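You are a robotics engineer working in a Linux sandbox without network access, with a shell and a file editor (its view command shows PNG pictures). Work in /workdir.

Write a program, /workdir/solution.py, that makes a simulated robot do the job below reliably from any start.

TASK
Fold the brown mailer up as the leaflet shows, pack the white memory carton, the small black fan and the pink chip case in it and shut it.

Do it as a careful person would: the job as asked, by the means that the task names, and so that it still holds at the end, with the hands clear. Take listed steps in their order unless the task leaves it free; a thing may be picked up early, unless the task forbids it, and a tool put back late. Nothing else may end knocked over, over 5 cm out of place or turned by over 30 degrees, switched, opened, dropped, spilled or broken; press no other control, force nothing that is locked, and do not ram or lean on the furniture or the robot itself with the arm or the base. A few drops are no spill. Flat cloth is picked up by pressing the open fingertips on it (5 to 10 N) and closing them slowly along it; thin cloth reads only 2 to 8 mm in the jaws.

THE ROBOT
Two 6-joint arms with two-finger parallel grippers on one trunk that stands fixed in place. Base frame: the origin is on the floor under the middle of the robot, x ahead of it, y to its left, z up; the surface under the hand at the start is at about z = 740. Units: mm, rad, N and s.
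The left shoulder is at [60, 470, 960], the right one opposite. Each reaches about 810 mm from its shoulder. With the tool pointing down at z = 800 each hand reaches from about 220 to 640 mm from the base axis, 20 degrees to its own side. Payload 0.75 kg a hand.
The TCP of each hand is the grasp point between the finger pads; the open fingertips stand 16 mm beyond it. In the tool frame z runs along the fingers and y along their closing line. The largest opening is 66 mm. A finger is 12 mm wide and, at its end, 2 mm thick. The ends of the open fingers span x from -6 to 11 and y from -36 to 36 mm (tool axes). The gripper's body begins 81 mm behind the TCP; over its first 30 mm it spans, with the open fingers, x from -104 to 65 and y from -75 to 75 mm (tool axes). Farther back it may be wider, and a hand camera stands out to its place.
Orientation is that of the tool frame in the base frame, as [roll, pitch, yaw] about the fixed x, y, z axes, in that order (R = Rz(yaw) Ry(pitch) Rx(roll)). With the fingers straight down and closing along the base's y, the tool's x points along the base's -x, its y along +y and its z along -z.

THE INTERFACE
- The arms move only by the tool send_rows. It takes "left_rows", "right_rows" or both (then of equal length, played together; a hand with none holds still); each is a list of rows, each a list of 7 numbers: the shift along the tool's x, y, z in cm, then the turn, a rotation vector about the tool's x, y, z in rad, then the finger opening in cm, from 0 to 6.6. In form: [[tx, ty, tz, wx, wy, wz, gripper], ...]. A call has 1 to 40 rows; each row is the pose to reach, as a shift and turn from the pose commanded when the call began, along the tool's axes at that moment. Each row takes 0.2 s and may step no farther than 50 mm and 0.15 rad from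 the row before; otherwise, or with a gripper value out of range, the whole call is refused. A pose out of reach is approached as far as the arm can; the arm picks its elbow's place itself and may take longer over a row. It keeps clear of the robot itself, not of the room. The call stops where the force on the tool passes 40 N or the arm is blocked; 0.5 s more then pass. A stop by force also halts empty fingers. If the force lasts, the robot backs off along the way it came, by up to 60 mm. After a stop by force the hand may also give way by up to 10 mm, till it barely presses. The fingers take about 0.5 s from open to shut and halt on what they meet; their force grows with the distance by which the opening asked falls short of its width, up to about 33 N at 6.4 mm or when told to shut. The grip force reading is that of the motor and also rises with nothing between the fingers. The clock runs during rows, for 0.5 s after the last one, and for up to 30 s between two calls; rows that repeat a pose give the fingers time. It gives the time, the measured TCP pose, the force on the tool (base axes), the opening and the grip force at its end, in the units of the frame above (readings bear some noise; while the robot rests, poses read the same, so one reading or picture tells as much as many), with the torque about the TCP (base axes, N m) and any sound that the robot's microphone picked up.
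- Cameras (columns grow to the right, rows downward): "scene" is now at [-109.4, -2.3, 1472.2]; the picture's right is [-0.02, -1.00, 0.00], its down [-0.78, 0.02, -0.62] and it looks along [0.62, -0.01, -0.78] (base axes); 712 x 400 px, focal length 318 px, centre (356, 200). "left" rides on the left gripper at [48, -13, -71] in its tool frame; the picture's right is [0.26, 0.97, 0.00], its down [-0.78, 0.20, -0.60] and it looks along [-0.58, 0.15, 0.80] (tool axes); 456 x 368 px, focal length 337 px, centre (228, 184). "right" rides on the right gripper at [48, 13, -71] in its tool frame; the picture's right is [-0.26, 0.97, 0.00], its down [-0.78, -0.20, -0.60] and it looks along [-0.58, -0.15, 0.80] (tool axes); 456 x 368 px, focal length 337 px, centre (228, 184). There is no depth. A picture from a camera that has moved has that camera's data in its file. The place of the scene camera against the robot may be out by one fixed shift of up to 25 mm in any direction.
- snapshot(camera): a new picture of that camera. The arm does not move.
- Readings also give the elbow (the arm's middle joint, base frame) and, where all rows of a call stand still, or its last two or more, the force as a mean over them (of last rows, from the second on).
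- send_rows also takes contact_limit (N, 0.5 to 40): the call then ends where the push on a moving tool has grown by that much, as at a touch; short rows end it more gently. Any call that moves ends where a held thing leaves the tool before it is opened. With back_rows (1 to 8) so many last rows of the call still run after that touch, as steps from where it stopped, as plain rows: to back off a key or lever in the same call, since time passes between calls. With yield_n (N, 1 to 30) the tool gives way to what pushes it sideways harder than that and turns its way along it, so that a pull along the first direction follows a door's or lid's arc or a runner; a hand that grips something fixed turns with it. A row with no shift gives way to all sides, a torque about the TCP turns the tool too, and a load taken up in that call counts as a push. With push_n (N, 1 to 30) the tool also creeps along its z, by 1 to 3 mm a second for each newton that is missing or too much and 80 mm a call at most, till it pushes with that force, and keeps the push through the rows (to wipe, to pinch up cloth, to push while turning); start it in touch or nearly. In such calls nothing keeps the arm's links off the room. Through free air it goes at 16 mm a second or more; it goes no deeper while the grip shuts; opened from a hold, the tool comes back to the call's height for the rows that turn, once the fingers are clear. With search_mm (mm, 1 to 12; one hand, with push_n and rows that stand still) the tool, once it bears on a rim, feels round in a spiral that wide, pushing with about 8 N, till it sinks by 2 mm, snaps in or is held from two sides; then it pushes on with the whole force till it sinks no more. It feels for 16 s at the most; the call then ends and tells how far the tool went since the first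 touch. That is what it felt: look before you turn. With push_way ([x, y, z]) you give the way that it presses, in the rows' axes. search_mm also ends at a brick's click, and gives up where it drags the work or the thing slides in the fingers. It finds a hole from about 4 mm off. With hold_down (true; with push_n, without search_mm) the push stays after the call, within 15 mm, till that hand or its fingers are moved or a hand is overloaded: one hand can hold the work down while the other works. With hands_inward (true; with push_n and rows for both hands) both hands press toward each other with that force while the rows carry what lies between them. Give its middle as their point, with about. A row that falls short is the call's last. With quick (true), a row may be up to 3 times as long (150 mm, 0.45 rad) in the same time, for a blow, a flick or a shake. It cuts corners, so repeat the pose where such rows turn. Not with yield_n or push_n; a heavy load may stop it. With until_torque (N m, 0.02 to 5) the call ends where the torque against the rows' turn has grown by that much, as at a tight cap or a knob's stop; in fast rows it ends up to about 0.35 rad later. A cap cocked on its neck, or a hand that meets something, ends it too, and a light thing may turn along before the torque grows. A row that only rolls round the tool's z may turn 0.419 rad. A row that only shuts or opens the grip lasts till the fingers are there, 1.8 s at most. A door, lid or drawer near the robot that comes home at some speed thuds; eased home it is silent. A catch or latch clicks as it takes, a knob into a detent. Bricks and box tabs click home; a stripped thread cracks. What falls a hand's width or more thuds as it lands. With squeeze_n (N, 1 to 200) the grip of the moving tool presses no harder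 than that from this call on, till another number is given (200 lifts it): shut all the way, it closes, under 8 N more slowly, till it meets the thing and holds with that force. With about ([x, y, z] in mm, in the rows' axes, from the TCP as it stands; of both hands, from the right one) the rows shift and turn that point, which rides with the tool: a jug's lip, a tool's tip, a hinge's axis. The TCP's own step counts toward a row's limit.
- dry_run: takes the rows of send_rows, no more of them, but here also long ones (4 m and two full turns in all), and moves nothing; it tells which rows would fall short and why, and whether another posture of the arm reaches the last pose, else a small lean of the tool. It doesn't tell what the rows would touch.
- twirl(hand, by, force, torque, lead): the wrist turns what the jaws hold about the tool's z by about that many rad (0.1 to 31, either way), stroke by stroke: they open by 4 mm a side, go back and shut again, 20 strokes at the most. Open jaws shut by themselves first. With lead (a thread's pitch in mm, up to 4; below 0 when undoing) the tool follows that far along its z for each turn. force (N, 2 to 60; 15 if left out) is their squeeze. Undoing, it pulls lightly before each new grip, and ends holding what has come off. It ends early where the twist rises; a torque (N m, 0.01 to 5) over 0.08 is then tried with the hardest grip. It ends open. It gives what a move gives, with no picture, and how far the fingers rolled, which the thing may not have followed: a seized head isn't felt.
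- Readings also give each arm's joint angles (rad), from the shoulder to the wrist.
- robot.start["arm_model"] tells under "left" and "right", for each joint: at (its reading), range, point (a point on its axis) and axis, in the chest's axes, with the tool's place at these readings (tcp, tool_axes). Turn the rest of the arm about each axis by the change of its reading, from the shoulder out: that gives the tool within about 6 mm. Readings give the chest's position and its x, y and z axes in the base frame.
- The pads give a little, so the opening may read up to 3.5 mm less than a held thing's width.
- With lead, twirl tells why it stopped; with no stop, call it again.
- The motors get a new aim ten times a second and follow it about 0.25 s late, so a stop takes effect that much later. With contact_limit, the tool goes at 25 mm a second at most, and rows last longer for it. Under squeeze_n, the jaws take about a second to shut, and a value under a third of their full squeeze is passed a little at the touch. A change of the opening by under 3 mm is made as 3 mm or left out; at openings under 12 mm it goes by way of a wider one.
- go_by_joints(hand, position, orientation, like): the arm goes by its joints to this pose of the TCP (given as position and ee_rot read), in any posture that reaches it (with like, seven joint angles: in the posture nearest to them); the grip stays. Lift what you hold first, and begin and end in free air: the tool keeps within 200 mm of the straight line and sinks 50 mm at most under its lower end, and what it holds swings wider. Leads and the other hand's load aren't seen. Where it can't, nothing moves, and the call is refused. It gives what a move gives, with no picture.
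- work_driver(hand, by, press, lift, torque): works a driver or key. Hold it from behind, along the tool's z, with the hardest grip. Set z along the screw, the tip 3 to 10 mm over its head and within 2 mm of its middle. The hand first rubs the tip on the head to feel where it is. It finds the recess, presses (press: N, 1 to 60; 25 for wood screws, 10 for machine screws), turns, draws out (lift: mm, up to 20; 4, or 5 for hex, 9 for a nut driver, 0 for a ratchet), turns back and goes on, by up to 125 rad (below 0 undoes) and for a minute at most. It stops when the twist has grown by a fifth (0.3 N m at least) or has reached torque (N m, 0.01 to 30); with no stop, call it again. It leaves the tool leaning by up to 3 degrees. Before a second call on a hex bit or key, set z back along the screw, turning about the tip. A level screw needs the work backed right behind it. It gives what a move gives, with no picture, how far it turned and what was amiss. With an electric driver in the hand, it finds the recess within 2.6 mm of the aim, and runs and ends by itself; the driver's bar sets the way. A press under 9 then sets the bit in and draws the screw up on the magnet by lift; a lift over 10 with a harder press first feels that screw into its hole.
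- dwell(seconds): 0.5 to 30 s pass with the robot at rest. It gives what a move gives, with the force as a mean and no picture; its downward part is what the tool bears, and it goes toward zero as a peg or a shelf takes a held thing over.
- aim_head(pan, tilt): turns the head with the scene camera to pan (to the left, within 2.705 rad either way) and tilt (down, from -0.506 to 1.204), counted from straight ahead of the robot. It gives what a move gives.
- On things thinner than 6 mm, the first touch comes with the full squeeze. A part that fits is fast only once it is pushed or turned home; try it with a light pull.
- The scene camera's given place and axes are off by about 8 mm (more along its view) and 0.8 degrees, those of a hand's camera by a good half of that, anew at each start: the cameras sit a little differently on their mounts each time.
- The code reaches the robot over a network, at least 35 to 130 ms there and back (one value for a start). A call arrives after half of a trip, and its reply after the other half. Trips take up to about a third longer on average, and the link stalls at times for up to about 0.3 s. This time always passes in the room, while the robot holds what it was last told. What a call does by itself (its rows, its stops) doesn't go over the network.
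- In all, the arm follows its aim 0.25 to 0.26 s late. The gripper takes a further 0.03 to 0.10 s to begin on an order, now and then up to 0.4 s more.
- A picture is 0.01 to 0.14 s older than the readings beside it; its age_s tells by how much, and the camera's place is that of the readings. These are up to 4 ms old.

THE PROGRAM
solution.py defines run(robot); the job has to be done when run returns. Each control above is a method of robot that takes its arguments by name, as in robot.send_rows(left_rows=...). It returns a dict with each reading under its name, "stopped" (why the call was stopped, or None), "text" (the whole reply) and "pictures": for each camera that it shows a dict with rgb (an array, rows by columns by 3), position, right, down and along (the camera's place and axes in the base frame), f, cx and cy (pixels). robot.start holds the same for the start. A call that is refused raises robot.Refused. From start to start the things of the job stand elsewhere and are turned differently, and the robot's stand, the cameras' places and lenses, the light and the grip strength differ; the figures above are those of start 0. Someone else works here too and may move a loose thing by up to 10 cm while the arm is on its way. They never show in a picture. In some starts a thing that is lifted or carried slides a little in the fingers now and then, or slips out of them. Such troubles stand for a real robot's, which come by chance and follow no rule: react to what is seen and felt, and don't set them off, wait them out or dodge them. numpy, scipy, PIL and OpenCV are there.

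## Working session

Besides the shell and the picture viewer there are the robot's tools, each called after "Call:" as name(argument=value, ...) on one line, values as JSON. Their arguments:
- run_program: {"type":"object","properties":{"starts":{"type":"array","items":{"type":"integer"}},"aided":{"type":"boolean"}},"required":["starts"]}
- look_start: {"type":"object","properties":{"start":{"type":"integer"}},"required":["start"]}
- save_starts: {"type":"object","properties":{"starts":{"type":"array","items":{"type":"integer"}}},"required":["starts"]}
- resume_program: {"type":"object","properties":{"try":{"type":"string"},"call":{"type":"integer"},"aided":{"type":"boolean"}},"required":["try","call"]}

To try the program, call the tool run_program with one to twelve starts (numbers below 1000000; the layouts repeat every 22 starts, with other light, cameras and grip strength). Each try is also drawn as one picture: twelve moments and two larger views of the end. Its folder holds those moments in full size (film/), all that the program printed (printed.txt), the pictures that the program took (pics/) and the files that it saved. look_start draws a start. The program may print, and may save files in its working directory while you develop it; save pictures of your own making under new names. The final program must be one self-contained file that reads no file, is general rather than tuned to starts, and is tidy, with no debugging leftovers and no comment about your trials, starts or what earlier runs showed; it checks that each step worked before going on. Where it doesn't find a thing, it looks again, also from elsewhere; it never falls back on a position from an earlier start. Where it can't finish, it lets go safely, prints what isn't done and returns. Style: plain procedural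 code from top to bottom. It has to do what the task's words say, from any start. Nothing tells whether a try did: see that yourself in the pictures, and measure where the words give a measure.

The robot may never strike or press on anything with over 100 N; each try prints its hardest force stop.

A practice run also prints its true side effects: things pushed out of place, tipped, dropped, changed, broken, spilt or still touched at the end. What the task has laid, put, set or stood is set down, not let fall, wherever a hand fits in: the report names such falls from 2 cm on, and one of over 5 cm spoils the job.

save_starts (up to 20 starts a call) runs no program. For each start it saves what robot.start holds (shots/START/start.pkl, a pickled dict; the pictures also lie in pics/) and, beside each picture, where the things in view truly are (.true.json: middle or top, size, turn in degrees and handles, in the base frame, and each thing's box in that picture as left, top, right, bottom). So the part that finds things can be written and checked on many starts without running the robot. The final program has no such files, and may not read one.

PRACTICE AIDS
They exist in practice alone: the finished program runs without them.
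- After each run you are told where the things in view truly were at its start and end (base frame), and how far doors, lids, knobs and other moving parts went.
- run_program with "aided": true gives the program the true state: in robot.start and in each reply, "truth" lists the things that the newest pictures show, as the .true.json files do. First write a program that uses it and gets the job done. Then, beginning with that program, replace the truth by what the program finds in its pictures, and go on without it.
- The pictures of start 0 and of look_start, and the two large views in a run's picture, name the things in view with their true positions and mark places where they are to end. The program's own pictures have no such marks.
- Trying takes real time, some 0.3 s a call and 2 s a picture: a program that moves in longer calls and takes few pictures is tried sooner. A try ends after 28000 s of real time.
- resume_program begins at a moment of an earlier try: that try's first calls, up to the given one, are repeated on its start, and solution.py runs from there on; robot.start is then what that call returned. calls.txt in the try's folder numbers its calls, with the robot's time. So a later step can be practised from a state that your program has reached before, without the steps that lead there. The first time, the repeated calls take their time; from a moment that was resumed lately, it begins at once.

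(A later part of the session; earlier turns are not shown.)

```bash
cd /workdir; ls; wc -l src/*.py dev/*.py
```

```text
dev
o
pics
runs
s
shots
solution.py
src
start0
tmp
   341 src/a_core.py
    47 src/b_mailer.py
   249 src/c_see.py
    65 src/d_look.py
   347 src/e_fold.py
   133 src/f_pack.py
   108 src/g_shut.py
    16 dev/cal.py
    23 dev/cal2.py
    42 dev/dbg.py
    17 dev/e1.py
    13 dev/e10.py
    14 dev/e11.py
    14 dev/e12.py
    18 dev/e13.py
    25 dev/e14.py
    18 dev/e15.py
    11 dev/e16.py
    14 dev/e17.py
    15 dev/e18.py
    15 dev/e19.py
    22 dev/e2.py
    29 dev/e20.py
    15 dev/e21.py
    10 dev/e22.py
    24 dev/e23.py
    22 dev/e24.py
    24 dev/e25.py
    30 dev/e3.py
    15 dev/e4.py
    31 dev/e5.py
    11 dev/e6.py
    14 dev/e7.py
    12 dev/e8.py
    15 dev/e9.py
    15 dev/env.py
    80 dev/fake.py
    38 dev/fitlead.py
    64 dev/fitout.py
    84 dev/geo.py
    89 dev/h2.py
    17 dev/ident.py
    29 dev/ident2.py
    99 dev/lib0.py
    79 dev/lib1.py
    44 dev/looks.py
     9 dev/mk.py
    18 dev/mont.py
    55 dev/p1.py
    40 dev/p2.py
     9 dev/p3.py
    19 dev/rect.py
    19 dev/s0.py
     1 dev/stop1.py
    43 dev/vis0.py
  2670 total
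```

```bash
cd /workdir; cat src/a_core.py
```

```text
"""Fold the brown mailer, pack the carton, the fan and the chip case in it, and shut it."""
import cv2
import numpy as np
from scipy.ndimage import map_coordinates
from scipy.optimize import least_squares
from scipy.spatial.transform import Rotation

HANDS = ('left', 'right')
SIDES = {'left': 1, 'right': -1}
TABLE = 740.
X, Y, Z = np.eye(3)
DOWN = np.diag([-1., 1, -1])
TIP = np.array([3., 0, 16])
JOINTS = [0, 1, 3, 4, 5, 6]
STIFFNESS = np.array([125., 260, 230, 42, 60, 17])

ARM = {}
NOW = {}


class GiveUp(Exception):
    """A step cannot be done."""


# ---------------------------------------------------------------- poses

def unit(v):
    return np.asarray(v, float) / np.linalg.norm(v)


def spin(vector):
    return cv2.Rodrigues(np.asarray(vector, float))[0]


def turn(axis, degrees):
    return spin(unit(axis) * np.radians(degrees))


def turn_vector(R):
    return Rotation.from_matrix(R).as_rotvec()


def pose(R, p):
    M = np.eye(4)
    M[:3, :3], M[:3, 3] = R, p
    return M


def inverse(M):
    return pose(M[:3, :3].T, -M[:3, :3].T @ M[:3, 3])


def apply(M, points):
    return np.asarray(points, float) @ M[:3, :3].T + M[:3, 3]


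def squared_up(R):
    U, _, V = np.linalg.svd(R)
    return U @ V


def camera_pose(shot):
    return pose(squared_up(np.array([shot['right'], shot['down'], shot['along']]).T), shot['position'])


def heading(M):
    return np.degrees(np.arctan2(M[1, 0], M[0, 0]))


def wrapped(degrees):
    return (degrees + 180) % 360 - 180


def lean(azimuth, tilt, yaw):
    """Fingers down and closing along the y axis turned by yaw, then tilted to point toward the azimuth."""
    return turn(turn(Z, azimuth)[:, 1], -tilt) @ turn(Z, yaw) @ DOWN


def at(R, p, point=TIP):
    """The tool pose that puts a point of the tool at p."""
    return pose(R, np.asarray(p, float) - R @ np.asarray(point, float))


# ---------------------------------------------------------------- kinematics

def chain(hand, q):
    arm, A, points, axes = ARM[hand], np.eye(4), [], []
    for point, axis, angle in zip(arm['points'], arm['axes'], q - arm['zero']):
        points.append(A[:3, :3] @ point + A[:3, 3])
        axes.append(A[:3, :3] @ axis)
        R = spin(axis * angle)
        A = A @ pose(R, point - R @ point)
    return A @ arm['tool'], np.array(points), np.array(axes)


def forward(hand, q):
    return chain(hand, q)[0]


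def jacobian(hand, q):
    M, points, axes = chain(hand, q)
    return M, np.vstack([np.cross(axes, M[:3, 3] - points).T, axes.T])


def solve(hand, goal, q, margin=.03, calm=0.):
    """Joint angles near q for a pose, and how far they miss it (mm). Calm keeps a straight wrist from spinning."""
    low, high = ARM[hand]['range'].T
    start, stay = q, np.array([0, 0, 0, calm, 0, calm]) ** 2
    for _ in range(40):
        M, J = jacobian(hand, q)
        J[3:] *= 50
        error = np.r_[goal[:3, 3] - M[:3, 3], 50 * turn_vector(goal[:3, :3] @ M[:3, :3].T)]
        stiff, pull = J.T @ J + np.diag(stay + 4), J.T @ error + stay * (start - q)
        step = np.linalg.solve(stiff, pull)
        stuck = np.where(step < 0, q <= low + margin, q >= high - margin)
        if stuck.any():
            step = np.linalg.solve(stiff + np.diag(1e12 * stuck), pull)
        if np.abs(step).max() < 3e-5:
            break
        q = np.clip(q + step * min(1, .3 / np.abs(step).max()), low + margin, high - margin)
    return q, np.linalg.norm(error)


def joints(hand):
    return ARM[hand]['q'] + ARM[hand]['offset']


def tool(hand):
    return forward(hand, joints(hand))


def aimed(hand):
    return forward(hand, ARM[hand]['aim'])


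def tip(hand, point=TIP):
    return apply(tool(hand), point)


# ---------------------------------------------------------------- moving

def take_readings(reply):
    NOW['reply'] = reply
    for hand in HANDS:
        arm = ARM[hand]
        arm['read'] = pose(Rotation.from_euler('xyz', reply[hand + '_ee_rot']).as_matrix(), reply[hand + '_position'])
        arm['q'] = solve(hand, arm['read'], np.array(reply[hand + '_joint angles'])[JOINTS], -.1)[0]
        arm['width'] = reply[hand + '_gripper_width']


def connect(robot, start):
    NOW.update(robot=robot)
    for hand in HANDS:
        model = start['arm_model'][hand]
        chest = np.array(start['chest position']).round(-1)
        ARM[hand] = dict(
            zero=np.array(model['at'])[JOINTS], range=np.array(model['range'])[JOINTS],
            points=np.array(model['point'])[JOINTS] + chest, axes=[unit(model['axis'][j]) for j in JOINTS],
            tool=pose(squared_up(np.array(model['tool_axes']).T), np.array(model['tcp']) + chest),
            offset=np.zeros(6), bias=np.zeros(6), way=np.zeros(6), grip=66., adrift=True)
    take_readings(start)
    for hand, arm in ARM.items():
        arm.update(command=arm['read'], aim=arm['q'], mount=inverse(arm['read']) @ camera_pose(start['pictures'][hand]))


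def lead(hand, q, way, push):
    """How far the command must lead the joints against their sag, their friction and a force at the fingertips."""
    sag = np.radians([0, .05 + .8 * q[1], -.1, 0, .1, 0])
    friction = np.radians([.14, .8 + .5 * q[1], .3, .2, .22, .2])
    M, J = jacobian(hand, q)
    torque = J.T @ np.r_[push, np.cross(M[:3, :3] @ TIP, push)] / 1000
    return friction * way - sag + ARM[hand]['bias'] + torque / STIFFNESS


def between(A, B, share):
    R = A[:3, :3] @ spin(turn_vector(A[:3, :3].T @ B[:3, :3]) * share)
    return at(R, apply(A, TIP) * (1 - share) + apply(B, TIP) * share)


def steps_between(A, B, step):
    far = np.linalg.norm(apply(A, TIP) - apply(B, TIP)) / step
    return int(max(far, np.linalg.norm(turn_vector(A[:3, :3].T @ B[:3, :3])) / min(.135, step / 120))) + 1


def send(commands, **options):
    """Play lists of commanded poses, 40 rows at a time; False if the robot stopped early."""
    for first in range(0, max(map(len, commands.values())), 40):
        rows = {}
        for hand, poses in commands.items():
            back = inverse(ARM[hand]['command'])
            rows[hand + '_rows'] = [
                [*map(float, (back @ M)[:3, 3] / 10), *map(float, turn_vector((back @ M)[:3, :3])),
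                 float(ARM[hand]['grip'] / 10)] for M in poses[first:first + 40]]
        reply = NOW['robot'].send_rows(**rows, **options)
        take_readings(reply)
        for hand, poses in commands.items():
            ARM[hand]['command'] = poses[first:first + 40][-1]
            ARM[hand]['adrift'] |= 'short by' in reply['text']
        if reply['stopped']:
            for hand, arm in ARM.items():
                if hand in commands or hand + ' hand' in reply['stopped']:
                    arm.update(command=arm['read'], aim=joints(hand), adrift=True)
            return False
    return True


def anchor(hand):
    """Rows count from the robot's own commanded pose: make it the one kept here. Needs free air."""
    arm = ARM[hand]
    try:
        take_readings(NOW['robot'].go_by_joints(
            hand=hand, position=arm['command'][:3, 3].tolist(), like=list(NOW['reply'][hand + '_joint angles']),
            orientation=Rotation.from_matrix(arm['command'][:3, :3]).as_euler('xyz').tolist()))
        arm['adrift'] = False
    except NOW['robot'].Refused:
        pass


def in_small_steps(commands, step=45.):
    """Put rows between commanded poses that lie too far apart for one row."""
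    hands = list(commands)
    result = {hand: [] for hand in hands}
    last = {hand: ARM[hand]['command'] for hand in hands}
    for row in zip(*commands.values()):
        count = 1 + int(max(max(np.linalg.norm(M[:3, 3] - last[hand][:3, 3]) / step,
                                np.linalg.norm(turn_vector(M[:3, :3] @ last[hand][:3, :3].T)) / .14)
                            for hand, M in zip(hands, row)))
        for hand, M in zip(hands, row):
            result[hand] += [between(last[hand], M, (i + 1) / count) for i in range(count)]
            last[hand] = M
    return result


def travel(paths, step=25., push=None, rest=1, **options):
    """Lead the true tools of one or both hands through equally many poses, on from their last aims."""
    poses = {hand: [aimed(hand)] for hand in paths}
    for goals in zip(*paths.values()):
        count = max(steps_between(poses[hand][-1], goal, step) for hand, goal in zip(paths, goals))
        for hand, goal in zip(paths, goals):
            poses[hand] += [between(poses[hand][-1], goal, (i + 1) / count) for i in range(count)]
    commands = {}
    for hand in paths:
        arm, commands[hand] = ARM[hand], []
        q = arm['aim']
        force = np.asarray((push or {}).get(hand, np.zeros(3)), float)
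        for goal in poses[hand][1:]:
            last, (q, miss) = q, solve(hand, goal, q, calm=6)
            if miss > 12:
                raise GiveUp('a place is out of reach of the %s hand' % hand)
            arm['way'] = np.clip(arm['way'] + (q - last) / np.radians(.12), -1, 1)
            commands[hand].append(forward(hand, q - arm['offset'] + lead(hand, q, arm['way'], force)))
        commands[hand] += commands[hand][-1:] * rest
        arm['aim'] = q
    return send(in_small_steps(commands, min(45., 1.6 * step)), **options)


def move(hand, path, grip=None, push=None, **options):
    if grip is not None:
        ARM[hand]['grip'] = grip
    return travel({hand: path if isinstance(path, list) else [path]},
                  push=None if push is None else {hand: push}, **options)


def place(hand, path, tolerance=1., tries=4, **options):
    """Move through free air and correct until the fingertips are at the last pose."""
    goal = path[-1] if isinstance(path, list) else path
    move(hand, path, **options)
    for _ in range(tries):
        if np.linalg.norm(tip(hand) - apply(goal, TIP)) < tolerance:
            break
        arm = ARM[hand]
        arm['bias'] = np.clip(arm['bias'] + .5 * (arm['aim'] - joints(hand)), -.015, .015)
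        arm['aim'] = joints(hand)
        move(hand, goal, rest=0)
    return np.linalg.norm(tip(hand) - apply(goal, TIP))


def posture_for(hand, path):
    """The joint angles at the first pose from which the arm follows the whole path best, and its miss (mm)."""
    low, high = ARM[hand]['range'].T
    poses = [between(A, B, share) for A, B in zip(path, path[1:]) for share in np.linspace(0, 1, steps_between(A, B, 30) + 1)[1:]]
    seeds = [solve(hand, path[0], np.r_[.8, .5, 1.4, 0, 1.2, roll])[0] for roll in (-2.2, -.7, .7, 2.2)]
    seeds += [q * [1, 1, 1, 1, -1, 1] - np.pi * np.sign(q) * [0, 0, 0, 1, 0, 1] for q in seeds]
    found = []
    for seed in seeds:
        first, miss = solve(hand, path[0], seed)
        if any(np.abs(first - other).max() < .05 for _, _, other in found):
            continue
        q, room = first, min(1, *(first - low), *(high - first))
        for goal in poses:
            q, error = solve(hand, goal, q, calm=6)
            miss, room = max(miss, error), min(room, *(q - low), *(high - q))
        miss += 50 * max(0, .12 - room)
        found.append((max(miss, 2) / 2 - room + min(.6, max(0, -1.5 * first[4])), miss, first))
    _, miss, first = min(found, key=lambda entry: entry[0])
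    return first, miss


def swing(hand, goal, ahead=(), grip=None, **options):
    """Go by the joints through free air, into the posture that suits the poses ahead."""
    arm = ARM[hand]
    q, miss = posture_for(hand, [goal, *ahead])
    if miss > 12:
        raise GiveUp('a place is out of reach of the %s hand' % hand)
    if np.abs(q - arm['aim']).max() < .03 and grip in (None, arm['grip']):
        return
    arm['bias'] = np.zeros(6)
    count = int(np.abs((q - arm['aim']) / [.07, .07, .09, .12, .12, .12]).max()) + 1
    move(hand, [forward(hand, arm['aim'] + (q - arm['aim']) * (i + 1) / count) for i in range(count)],
         grip, step=40, **options)
    if arm['adrift']:
        anchor(hand)


def set_grip(hand, width, rest=1, **options):
    ARM[hand]['grip'] = width
    return send({hand: [ARM[hand]['command']] * rest}, **options)


def wait(seconds):
    take_readings(NOW['robot'].dwell(seconds=seconds))


def raised(M, height):
    return pose(np.eye(3), height * Z) @ M


def lift(hand, height, **options):
    return move(hand, raised(aimed(hand), height), **options)


def backed(M, distance):
    """A tool pose drawn back along the fingers."""
    return M @ pose(np.eye(3), -Z * distance)


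def unload(hand):
    """Take the push off a fingertip that rests on something, so that it is about to rise."""
    arm, q = ARM[hand], joints(hand)
    arm['way'] = np.clip(np.linalg.solve(jacobian(hand, q)[1], np.r_[Z, 0, 0, 0]) / np.radians(.03), -1, 1)
    send(in_small_steps({hand: [forward(hand, arm['q'] + lead(hand, q, arm['way'], np.zeros(3)))]}))
```

```bash
cd /workdir; cat src/e_fold.py
```

```text
# ---------------------------------------------------------------- handling the mailer

def on_box(R, p, point=TIP):
    """The tool pose that puts a point of the tool at p, with R and p given in the mailer's frame."""
    return NOW['box'] @ at(R, p, point)


def on_panel(panel, point, angles):
    return apply(folded(angles)[panel], point)


def on_lid(back, lid, r, v):
    return on_panel('lid', [121.9 + r, v, CARD / 2], dict(back=back, lid=lid))


def fingertip(side, width):
    return np.array([3., side * width / 2, 16])


def low_finger(R, width):
    return fingertip(-np.sign(R[2, 1]), width)


def press(hand, R, p, force, grip, point=TIP):
    p = np.asarray(p, float)
    swing(hand, on_box(R, p + 65 * Z, point), [on_box(R, p, point)], grip=grip, squeeze_n=200)
    place(hand, on_box(R, p + 9 * Z, point), tolerance=1.5)
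    move(hand, on_box(R, p, point), step=6, push=-force * Z)
    ARM[hand]['way'] = np.zeros(6)
    move(hand, aimed(hand), push=-force * Z, rest=0)


def hold_down(hand, u, v, force, grip, least_tilt=30, bound_for=None):
    """Press on the flat card, leaning the hand as its reach asks, here and where the mailer is bound for."""
    reach = max((apply(box, [u, v, 0])[:2] - ARM[hand]['points'][0][:2]
                 for box in (NOW['box'], bound_for) if box is not None), key=np.linalg.norm)
    azimuth = np.degrees(np.arctan2(reach[1], reach[0])) - heading(NOW['box'])
    tilt = np.clip((np.linalg.norm(reach) - 550) / 3.5, least_tilt, 45)
    press(hand, lean(azimuth, tilt, azimuth), [u, v, CARD + tilt / 9], force, grip)


def leave(hand, *shifts, **options):
    """Move a hand by shifts given in the mailer's frame, one after the other."""
    start = aimed(hand)
    move(hand, [pose(np.eye(3), NOW['box'][:3, :3] @ shift) @ start for shift in np.cumsum(shifts, 0)], **options)


def carry(hand, x, y, yaw, force=0, **leeway):
    """Slide the mailer by the part that a hand holds."""
    goal = spot(x, y, yaw, **leeway)
    move(hand, goal @ inverse(NOW['box']) @ aimed(hand), step=15, push=-force * Z)
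    NOW['box'] = goal


def holds(hand, thinnest=1., thickest=5.):
    return thinnest < ARM[hand]['width'] < thickest


def require(done, what):
    if not done:
        raise GiveUp(what)


# ---------------------------------------------------------------- the front and back walls

def drag(goal, side, least_tilt):
    """Slide the mailer with a finger of each hand pressed on its flat side flaps."""
    for attempt in range(5):
        rest = inverse(NOW['box']) @ goal
        if np.linalg.norm(rest[:2, 3]) < 8 + 2 * attempt and abs(heading(rest)) < 3.5 + attempt:
            return
        for hand in HANDS:
            v = side * SIDES[hand]
            ahead = side < 150 and apply(NOW['box'], [35, v, 0])[0] < max(300, NOW['edge'] + 25)
            hold_down(hand, 88 if ahead else 35, v, 10, 0, least_tilt, goal)
        stages = [NOW['box'] @ pose(turn(Z, heading(rest) * share), rest[:3, 3] * share) for share in (.25, .5, .75, 1)]
        paths = {hand: [at(aimed(hand)[:3, :3], apply(box @ inverse(NOW['box']) @ aimed(hand), TIP)) for box in stages]
                 for hand in HANDS}
        travel(paths, step=8, push={hand: 5 * unit((paths[hand][-1] - aimed(hand))[:3, 3] + Z) - 10 * Z for hand in HANDS})
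        travel({hand: [raised(backed(tool(hand), 40), 30)] for hand in HANDS})
        NOW['box'] = goal
        look()
    raise GiveUp('the mailer does not slide into place')


def crack_lid():
    """Close a fingertip on the edge of the left wing and lift it until the lid's crease gives."""
    R, inward, edge = lean(199, 4, 109), turn(Z, 199)[:, 0], np.array([220.8, 113, 0])
    for depth in (3, 4, 5):
        press('left', R, edge - 7 * inward - depth * Z, 2, 66, low_finger(R, 66))
        unload('left')
        if set_grip('left', 14, rest=3, squeeze_n=10) and ARM['left']['width'] > 16.5:
            move('left', [on_box(lean(199, min(25, 4 + a), 109), on_lid(0, a, 81, np.interp(a, [15, 45], [107, 110])) - Z,
                                 low_finger(R, 14)) for a in range(4, 45, 4)], step=4, rest=0)
            break
        lift('left', 20)
    lift('left', 30)
    look('right', lid=18, back=0)


def stand_lid_up():
    """Push the raised wing's edge up with one finger, slide along to the lid and pinch it."""
    contact = low_finger(lean(199, 22, 109), 50) - 16 * Z
    path = [on_box(lean(np.interp(a, [20, 80], [199, 180]), np.interp(a, [40, 90], [22, 0]), np.interp(a, [20, 80], [109, 90])),
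                   on_lid(0, a, np.interp(a, [10, 30], [96, 94]), 113), contact)
            for a in np.linspace(np.clip(angle('lid'), 11, 80), 91, 17)]
    outside = pose(np.eye(3), NOW['box'][:3, :3] @ [16, 2, -1.5]) @ path[0]
    swing('left', raised(outside, 65), path, grip=50, squeeze_n=200)
    place('left', outside, tolerance=2)
    move('left', path, step=10, rest=0)
    R = lean(0, 0, 90)
    move('left', [on_box(R, on_lid(0, 91, 94, 48), contact), on_box(R, [122, 48, 96])], step=15)
    set_grip('left', 0, rest=2)
    NOW['angles'].update(back=3, lid=86)


def take_lid():
    goal = spot(max(285, NOW['edge'] + 20), 140, -3, (10, 5, 0, -5, -10), (0, -10, -20), left=[294, 135, 266])
    for _ in range(5):
        drag(goal, 122, 0)
        hold_down('right', 62, -34, 13, 66, 41)
        if angle('lid') < 6:
            crack_lid()
        if angle('lid') >= 6:
            stand_lid_up()
        leave('right', [0, 0, 15], [-50, -80, 60])
        if holds('left'):
            return
        leave('left', [0, 0, 0], [0, 120, 20], grip=66)
        look(lid=angle('lid') / 2, back=0)
    raise GiveUp('the lid does not come up')


def crease_front():
    """With the front wall pressed flat, lift the base by the lid: that breaks the front crease."""
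    def lifted(a):
        return on_box(lean(180, np.interp(a, [0, 60], [0, 8]), 90),
                      [-59 + np.interp(a, [0, 60], [0, 12]), 48, 89] + 178 * turn(Y, -a)[:, 0])
    for _ in range(3):
        hold_down('right', -80, -52, 14, 0)
        move('left', [lifted(a) for a in range(8, 65, 8)], step=12)
        wait(5)
        leave('right', [0, 0, 10], [-30, -40, 58])
        move('left', [lifted(a) for a in (48, 32, 16, 0)], step=15)
        look('left', front=32, back=3, lid=86)
        if angle('front') > 22:
            return
    raise GiveUp('the front wall does not crease')


def lid_grip(back):
    """The left hand's pose, pinching the lid, that holds the back wall at an angle."""
    upright = np.interp(back, [10, 60, 110, 130, 160], [90, 78, 78, 85, 105])
    lag = np.interp(back, [10, 80, 105, 130], [0, 11, 11, 6])
    return on_box(lean(180, 90 - upright + lag, 90), on_lid(back, upright - back, 86, 48))


def raise_back():
    hold_down('right', -20, -45, 17, 66)
    forward_push = NOW['box'][:3, :3] @ [-3, 0, 0]
    move('left', [lid_grip(a) for a in (*range(5, 96, 15), 104)], step=12, push=forward_push)
    move('left', lid_grip(120), step=12, push=forward_push - 4 * Z)
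    leave('right', [0, -5, 20], [-20, -70, 60], [-30, -50, 50])
    move('left', lid_grip(135), step=10, push=-6 * Z)
    look('left', back=125, lid=-40)


def overfold_back():
    """Card springs back by two fifths, so the wall goes far past upright and stays there a while."""
    move('left', [lid_grip(a) for a in (135, 145)], step=10, push=-6 * Z)
    for back in (152, 157, 161, 163, 163, 164, 164, 165, 165):
        move('left', lid_grip(back), step=10, push=-(back - 150.) * Z)
        wait(5)
        if tip('left')[2] < apply(lid_grip(156), TIP)[2]:
            break
    wait(6)
    move('left', [lid_grip(a) for a in (150, 135, 120)] + [on_box(lean(180, 12, 90), on_lid(100, -22, 86, 48))], step=15)
    set_grip('left', 66, rest=2)
    leave('left', [8, 30, 5], [0, 100, 5], [-60, 30, 10])
    look(back=90, lid=-24, left_back_ear=-35, right_back_ear=-35)


def front_grip(front, sideways=0, high=2):
    """The left hand's pose, pinching the front wall, that holds it at an angle."""
    return on_box(turn(Y, front - 90) @ lean(-90, sideways, -90),
                  on_panel('front', [-59 - 44, 55, CARD / 2], dict(front=front)) + high * Z)


def take_front():
    """Pinch the front wall's raised edge and turn the wall upright; the hand then leans out of the way."""
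    R = lean(0, 32, -90)
    edge = on_panel('front', [-122, 55, CARD / 2], NOW['angles'])

    def over(depth):
        return on_box(R, edge + (4 - .1 * depth) * turn(Y, -32)[:, 0] + depth * R[:, 2])
    swing('left', over(-70), [over(19), front_grip(105), front_grip(90, 33)], grip=44, squeeze_n=200)
    place('left', [over(-15), over(19)], tolerance=2)
    set_grip('left', 0, rest=2)
    lift('left', 24, step=8)
    require(holds('left', 1, 8), 'the front wall is not in the fingers')
    move('left', [front_grip(a) for a in (65, 80, 95, 105)], step=12)
    move('left', front_grip(90), step=15)
    move('left', [front_grip(90, sideways, 0) for sideways in (10, 20, 33)], step=15, push=-4 * Z)
    NOW['angles']['front'] = 88


def fold_walls():
    take_lid()
    carry('left', max(396, NOW['edge'] + 130), 160, -15, turns=(0, -5, -10), right=[-97, -190, 145], left=[122, 48, 296])
    look('left', back=3, lid=86)
    crease_front()
    carry('left', 368, 160, -8, turns=(0, -5, -10), right=[-37, -180, 145], left=[165, 48, 327])
    look('left', back=3, lid=86)
    raise_back()
    overfold_back()
    require(angle('back') > 78, 'the back wall does not stay up')
    drag(spot(415, 140, -23, (0, -5, -10)), 200, 25)
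    take_front()


# ---------------------------------------------------------------- the ears and the side walls

def behind_ear(side, wall, ear, high, out, gap):
    """A point behind an ear that stands at an angle on its upright wall."""
    name = '%s %s ear' % (side, wall)
    return on_panel(name, [(59 + high) * (1 if wall == 'back' else -1), SIDES[side] * (95 + out), CARD / 2 - gap],
                    {wall: 88, name: ear})


def fold_front_ear(hand):
    R = lean(-85, 28, -115) if hand == 'left' else lean(110, 33, 185)

    def behind(ear, high=30, out=40, gap=10):
        return on_box(R, behind_ear(hand, 'front', ear, high, out, gap))
    swing(hand, behind(0, 90, 75, 22), [behind(0), behind(156)], grip=0, squeeze_n=200)
    place(hand, behind(0, gap=22), tolerance=3)
    move(hand, [behind(ear) for ear in (*range(0, 121, 20), 135, 150, 156)], step=12)
    wait(8)
    move(hand, [behind(ear, gap=12) for ear in (140, 120, 100, 80, 60)] + [behind(60, 60, 90, 15)], step=20)


def fold_back_ear(hand):
    """The closed fingers go in under the wing, behind the ear, and sweep it round."""
    s = SIDES[hand]
    R = lean(-82 * s, 45, -150 * s)

    def behind(ear, gap=6):
        return on_box(lean(-s * np.interp(ear, [50, 150], [82, 72]), np.interp(ear, [50, 120], [45, 40]), -150 * s),
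                      behind_ear(hand, 'back', ear, 20, 42, gap))

    def beside(u, v, z):
        return on_box(R, [u, s * v, z])
    way_in = [beside(118, 170, 36), beside(118, 122, 17)]
    sweep = [beside(95, 130, 17), beside(70, 137, 17)] + [behind(ear) for ear in (25, 50, 75, 100, 120, 135, 150, 156)]
    way_out = [behind(ear, 12) for ear in (140, 120, 100, 80)] + [beside(20, 190, 50), beside(10, 210, 100)]
    swing(hand, beside(60, 215, 70), way_in + sweep + way_out, grip=0)
    place(hand, way_in, tolerance=3)
    move(hand, sweep, step=12)
    wait(8)
    move(hand, way_out, step=20)


def raise_side(hand, holder, pivot):
    """The holder tips the mailer, a finger goes under the side flap, and lifts it against the ears."""
    s, held = SIDES[hand], aimed(holder)
    R = lean(-112 * s, 40, -22 * s)
    finger = low_finger(R, 66)

    def under(outer, out):
        return on_box(R, on_panel(hand + ' outer', [25, s * (98.25 + out), 0], {hand + ' outer': outer}), finger)

    def beside(v, z):
        return on_box(R, [25, s * v, z], finger)
    swing(hand, beside(265, 80), [under(0, 112), under(97, 100)], grip=66)
    tipping = turn(X, s * np.degrees(64 / (229 + pivot)))
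    axis = np.array([0, -s * pivot, 0])
    move(holder, NOW['box'] @ pose(tipping, axis - tipping @ axis) @ inverse(NOW['box']) @ held, step=10)
    place(hand, [beside(245, 36), beside(232, 24), beside(210, 15)], tolerance=3)
    move(holder, held, step=10, push=-10 * Z)
    move(hand, [under(a, np.interp(a, [7, 40, 90], [113, 110, 100])) for a in (14, 20, 28, 36, 48, 60, 75, 90, 97)], step=12)
    wait(3)
    move(hand, [under(a, 105) for a in (75, 55, 35)] + [under(35, 150), beside(280, 140)], step=20)


def right_back_wall(hand):
    """Pull the back wall upright by its ear, which would else stand in the way of the rolled flap."""
    R, v = lean(0, 20, 180), 95 * SIDES[hand]
    swing(hand, on_box(R, [-5, v, 140]), [on_box(R, [18, v, 20])], grip=40, squeeze_n=200)
    place(hand, [on_box(R, [12, v, 76]), on_box(R, [28, v, 32])], tolerance=2, tries=2)
    set_grip(hand, 0, rest=3)
    set_grip(hand, 0, squeeze_n=6)
    move(hand, on_box(R, [19, v, 22]), step=4, push=-4 * Z, rest=3)
    set_grip(hand, 40, rest=2, squeeze_n=200)
    move(hand, on_box(R, [-5, v, 140]))


def roll_side(hand):
    """One finger rolls the flap over the ears, both squeeze it, and a push down clicks its tabs home."""
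    s, R = SIDES[hand], lean(0, 0, 180)

    def inner_finger(v, z, width=66):
        return on_box(R, [0, s * v, z], fingertip(-s * np.sign(R[1, 1]), width))
    swing(hand, inner_finger(230, 120), [inner_finger(62, 28)], grip=66, squeeze_n=200)
    place(hand, inner_finger(215, 68), tolerance=3)
    move(hand, [inner_finger(*p) for p in ((180, 75), (150, 92), (120, 102), (100, 104), (80, 101), (62, 92), (54, 76), (52, 56))], step=12)
    for v, z, width in ((54, 50, 54), (58, 36, 46), (64, 24, 38), (72, 18, 30)):
        move(hand, inner_finger(v, z, width), grip=width, step=10, rest=2)
    move(hand, on_box(R, [0, s * 94, 23]), grip=0, step=3)
    heard = NOW['reply']['text']
    set_grip(hand, 0, rest=3)
    heard += NOW['reply']['text']
    for z in (17, 12):
        if 'click' not in heard:
            move(hand, on_box(R, [0, s * 94, z]), rest=3, step=4, push=-5 * Z, squeeze_n=6)
            heard += NOW['reply']['text']
    move(hand, on_box(R, [0, s * 94, 23]), rest=3, squeeze_n=200)
    return 'click' in heard and holds(hand, 5, 12)


def fold_side(hand, holder, pivot, rolling_place=None):
    fold_front_ear(hand)
    fold_back_ear(hand)
    look(holder, **{hand + ' front ear': 88, hand + ' back ear': 88})
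    require(min(angle(hand + ' front ear'), angle(hand + ' back ear')) > 65, 'the %s ears do not stay in' % hand)
    raise_side(hand, holder, pivot)
    NOW['angles'][hand + ' outer'] = 46
    if rolling_place:
        carry(holder, *rolling_place, 5, right=[-3, -81, 266])
    look(holder, **{hand + ' outer': 46})
    require(angle(hand + ' outer') > 30, 'the %s flap does not come up' % hand)
    if rolling_place:
        right_back_wall(hand)
    require(roll_side(hand), 'the %s wall does not lock' % hand)
    NOW['angles'].update({hand + ' outer': 90, hand + ' top': 82, hand + ' inner': 98,
                          hand + ' front ear': 90, hand + ' back ear': 90})


def fold_sides():
    carry('left', 402, 130, -22, 8, turns=(0, -3), right=[4, -167, 198])
    look('left', front=88)
    fold_side('right', 'left', 229, (355, 92, 0))
    set_grip('left', 24, rest=2)
    move('left', backed(aimed('left'), 75))
    carry('right', 365, 105, -5, 5)
    look('right', front=87, back=88, lid=-12)
    fold_side('left', 'right', 99)
```

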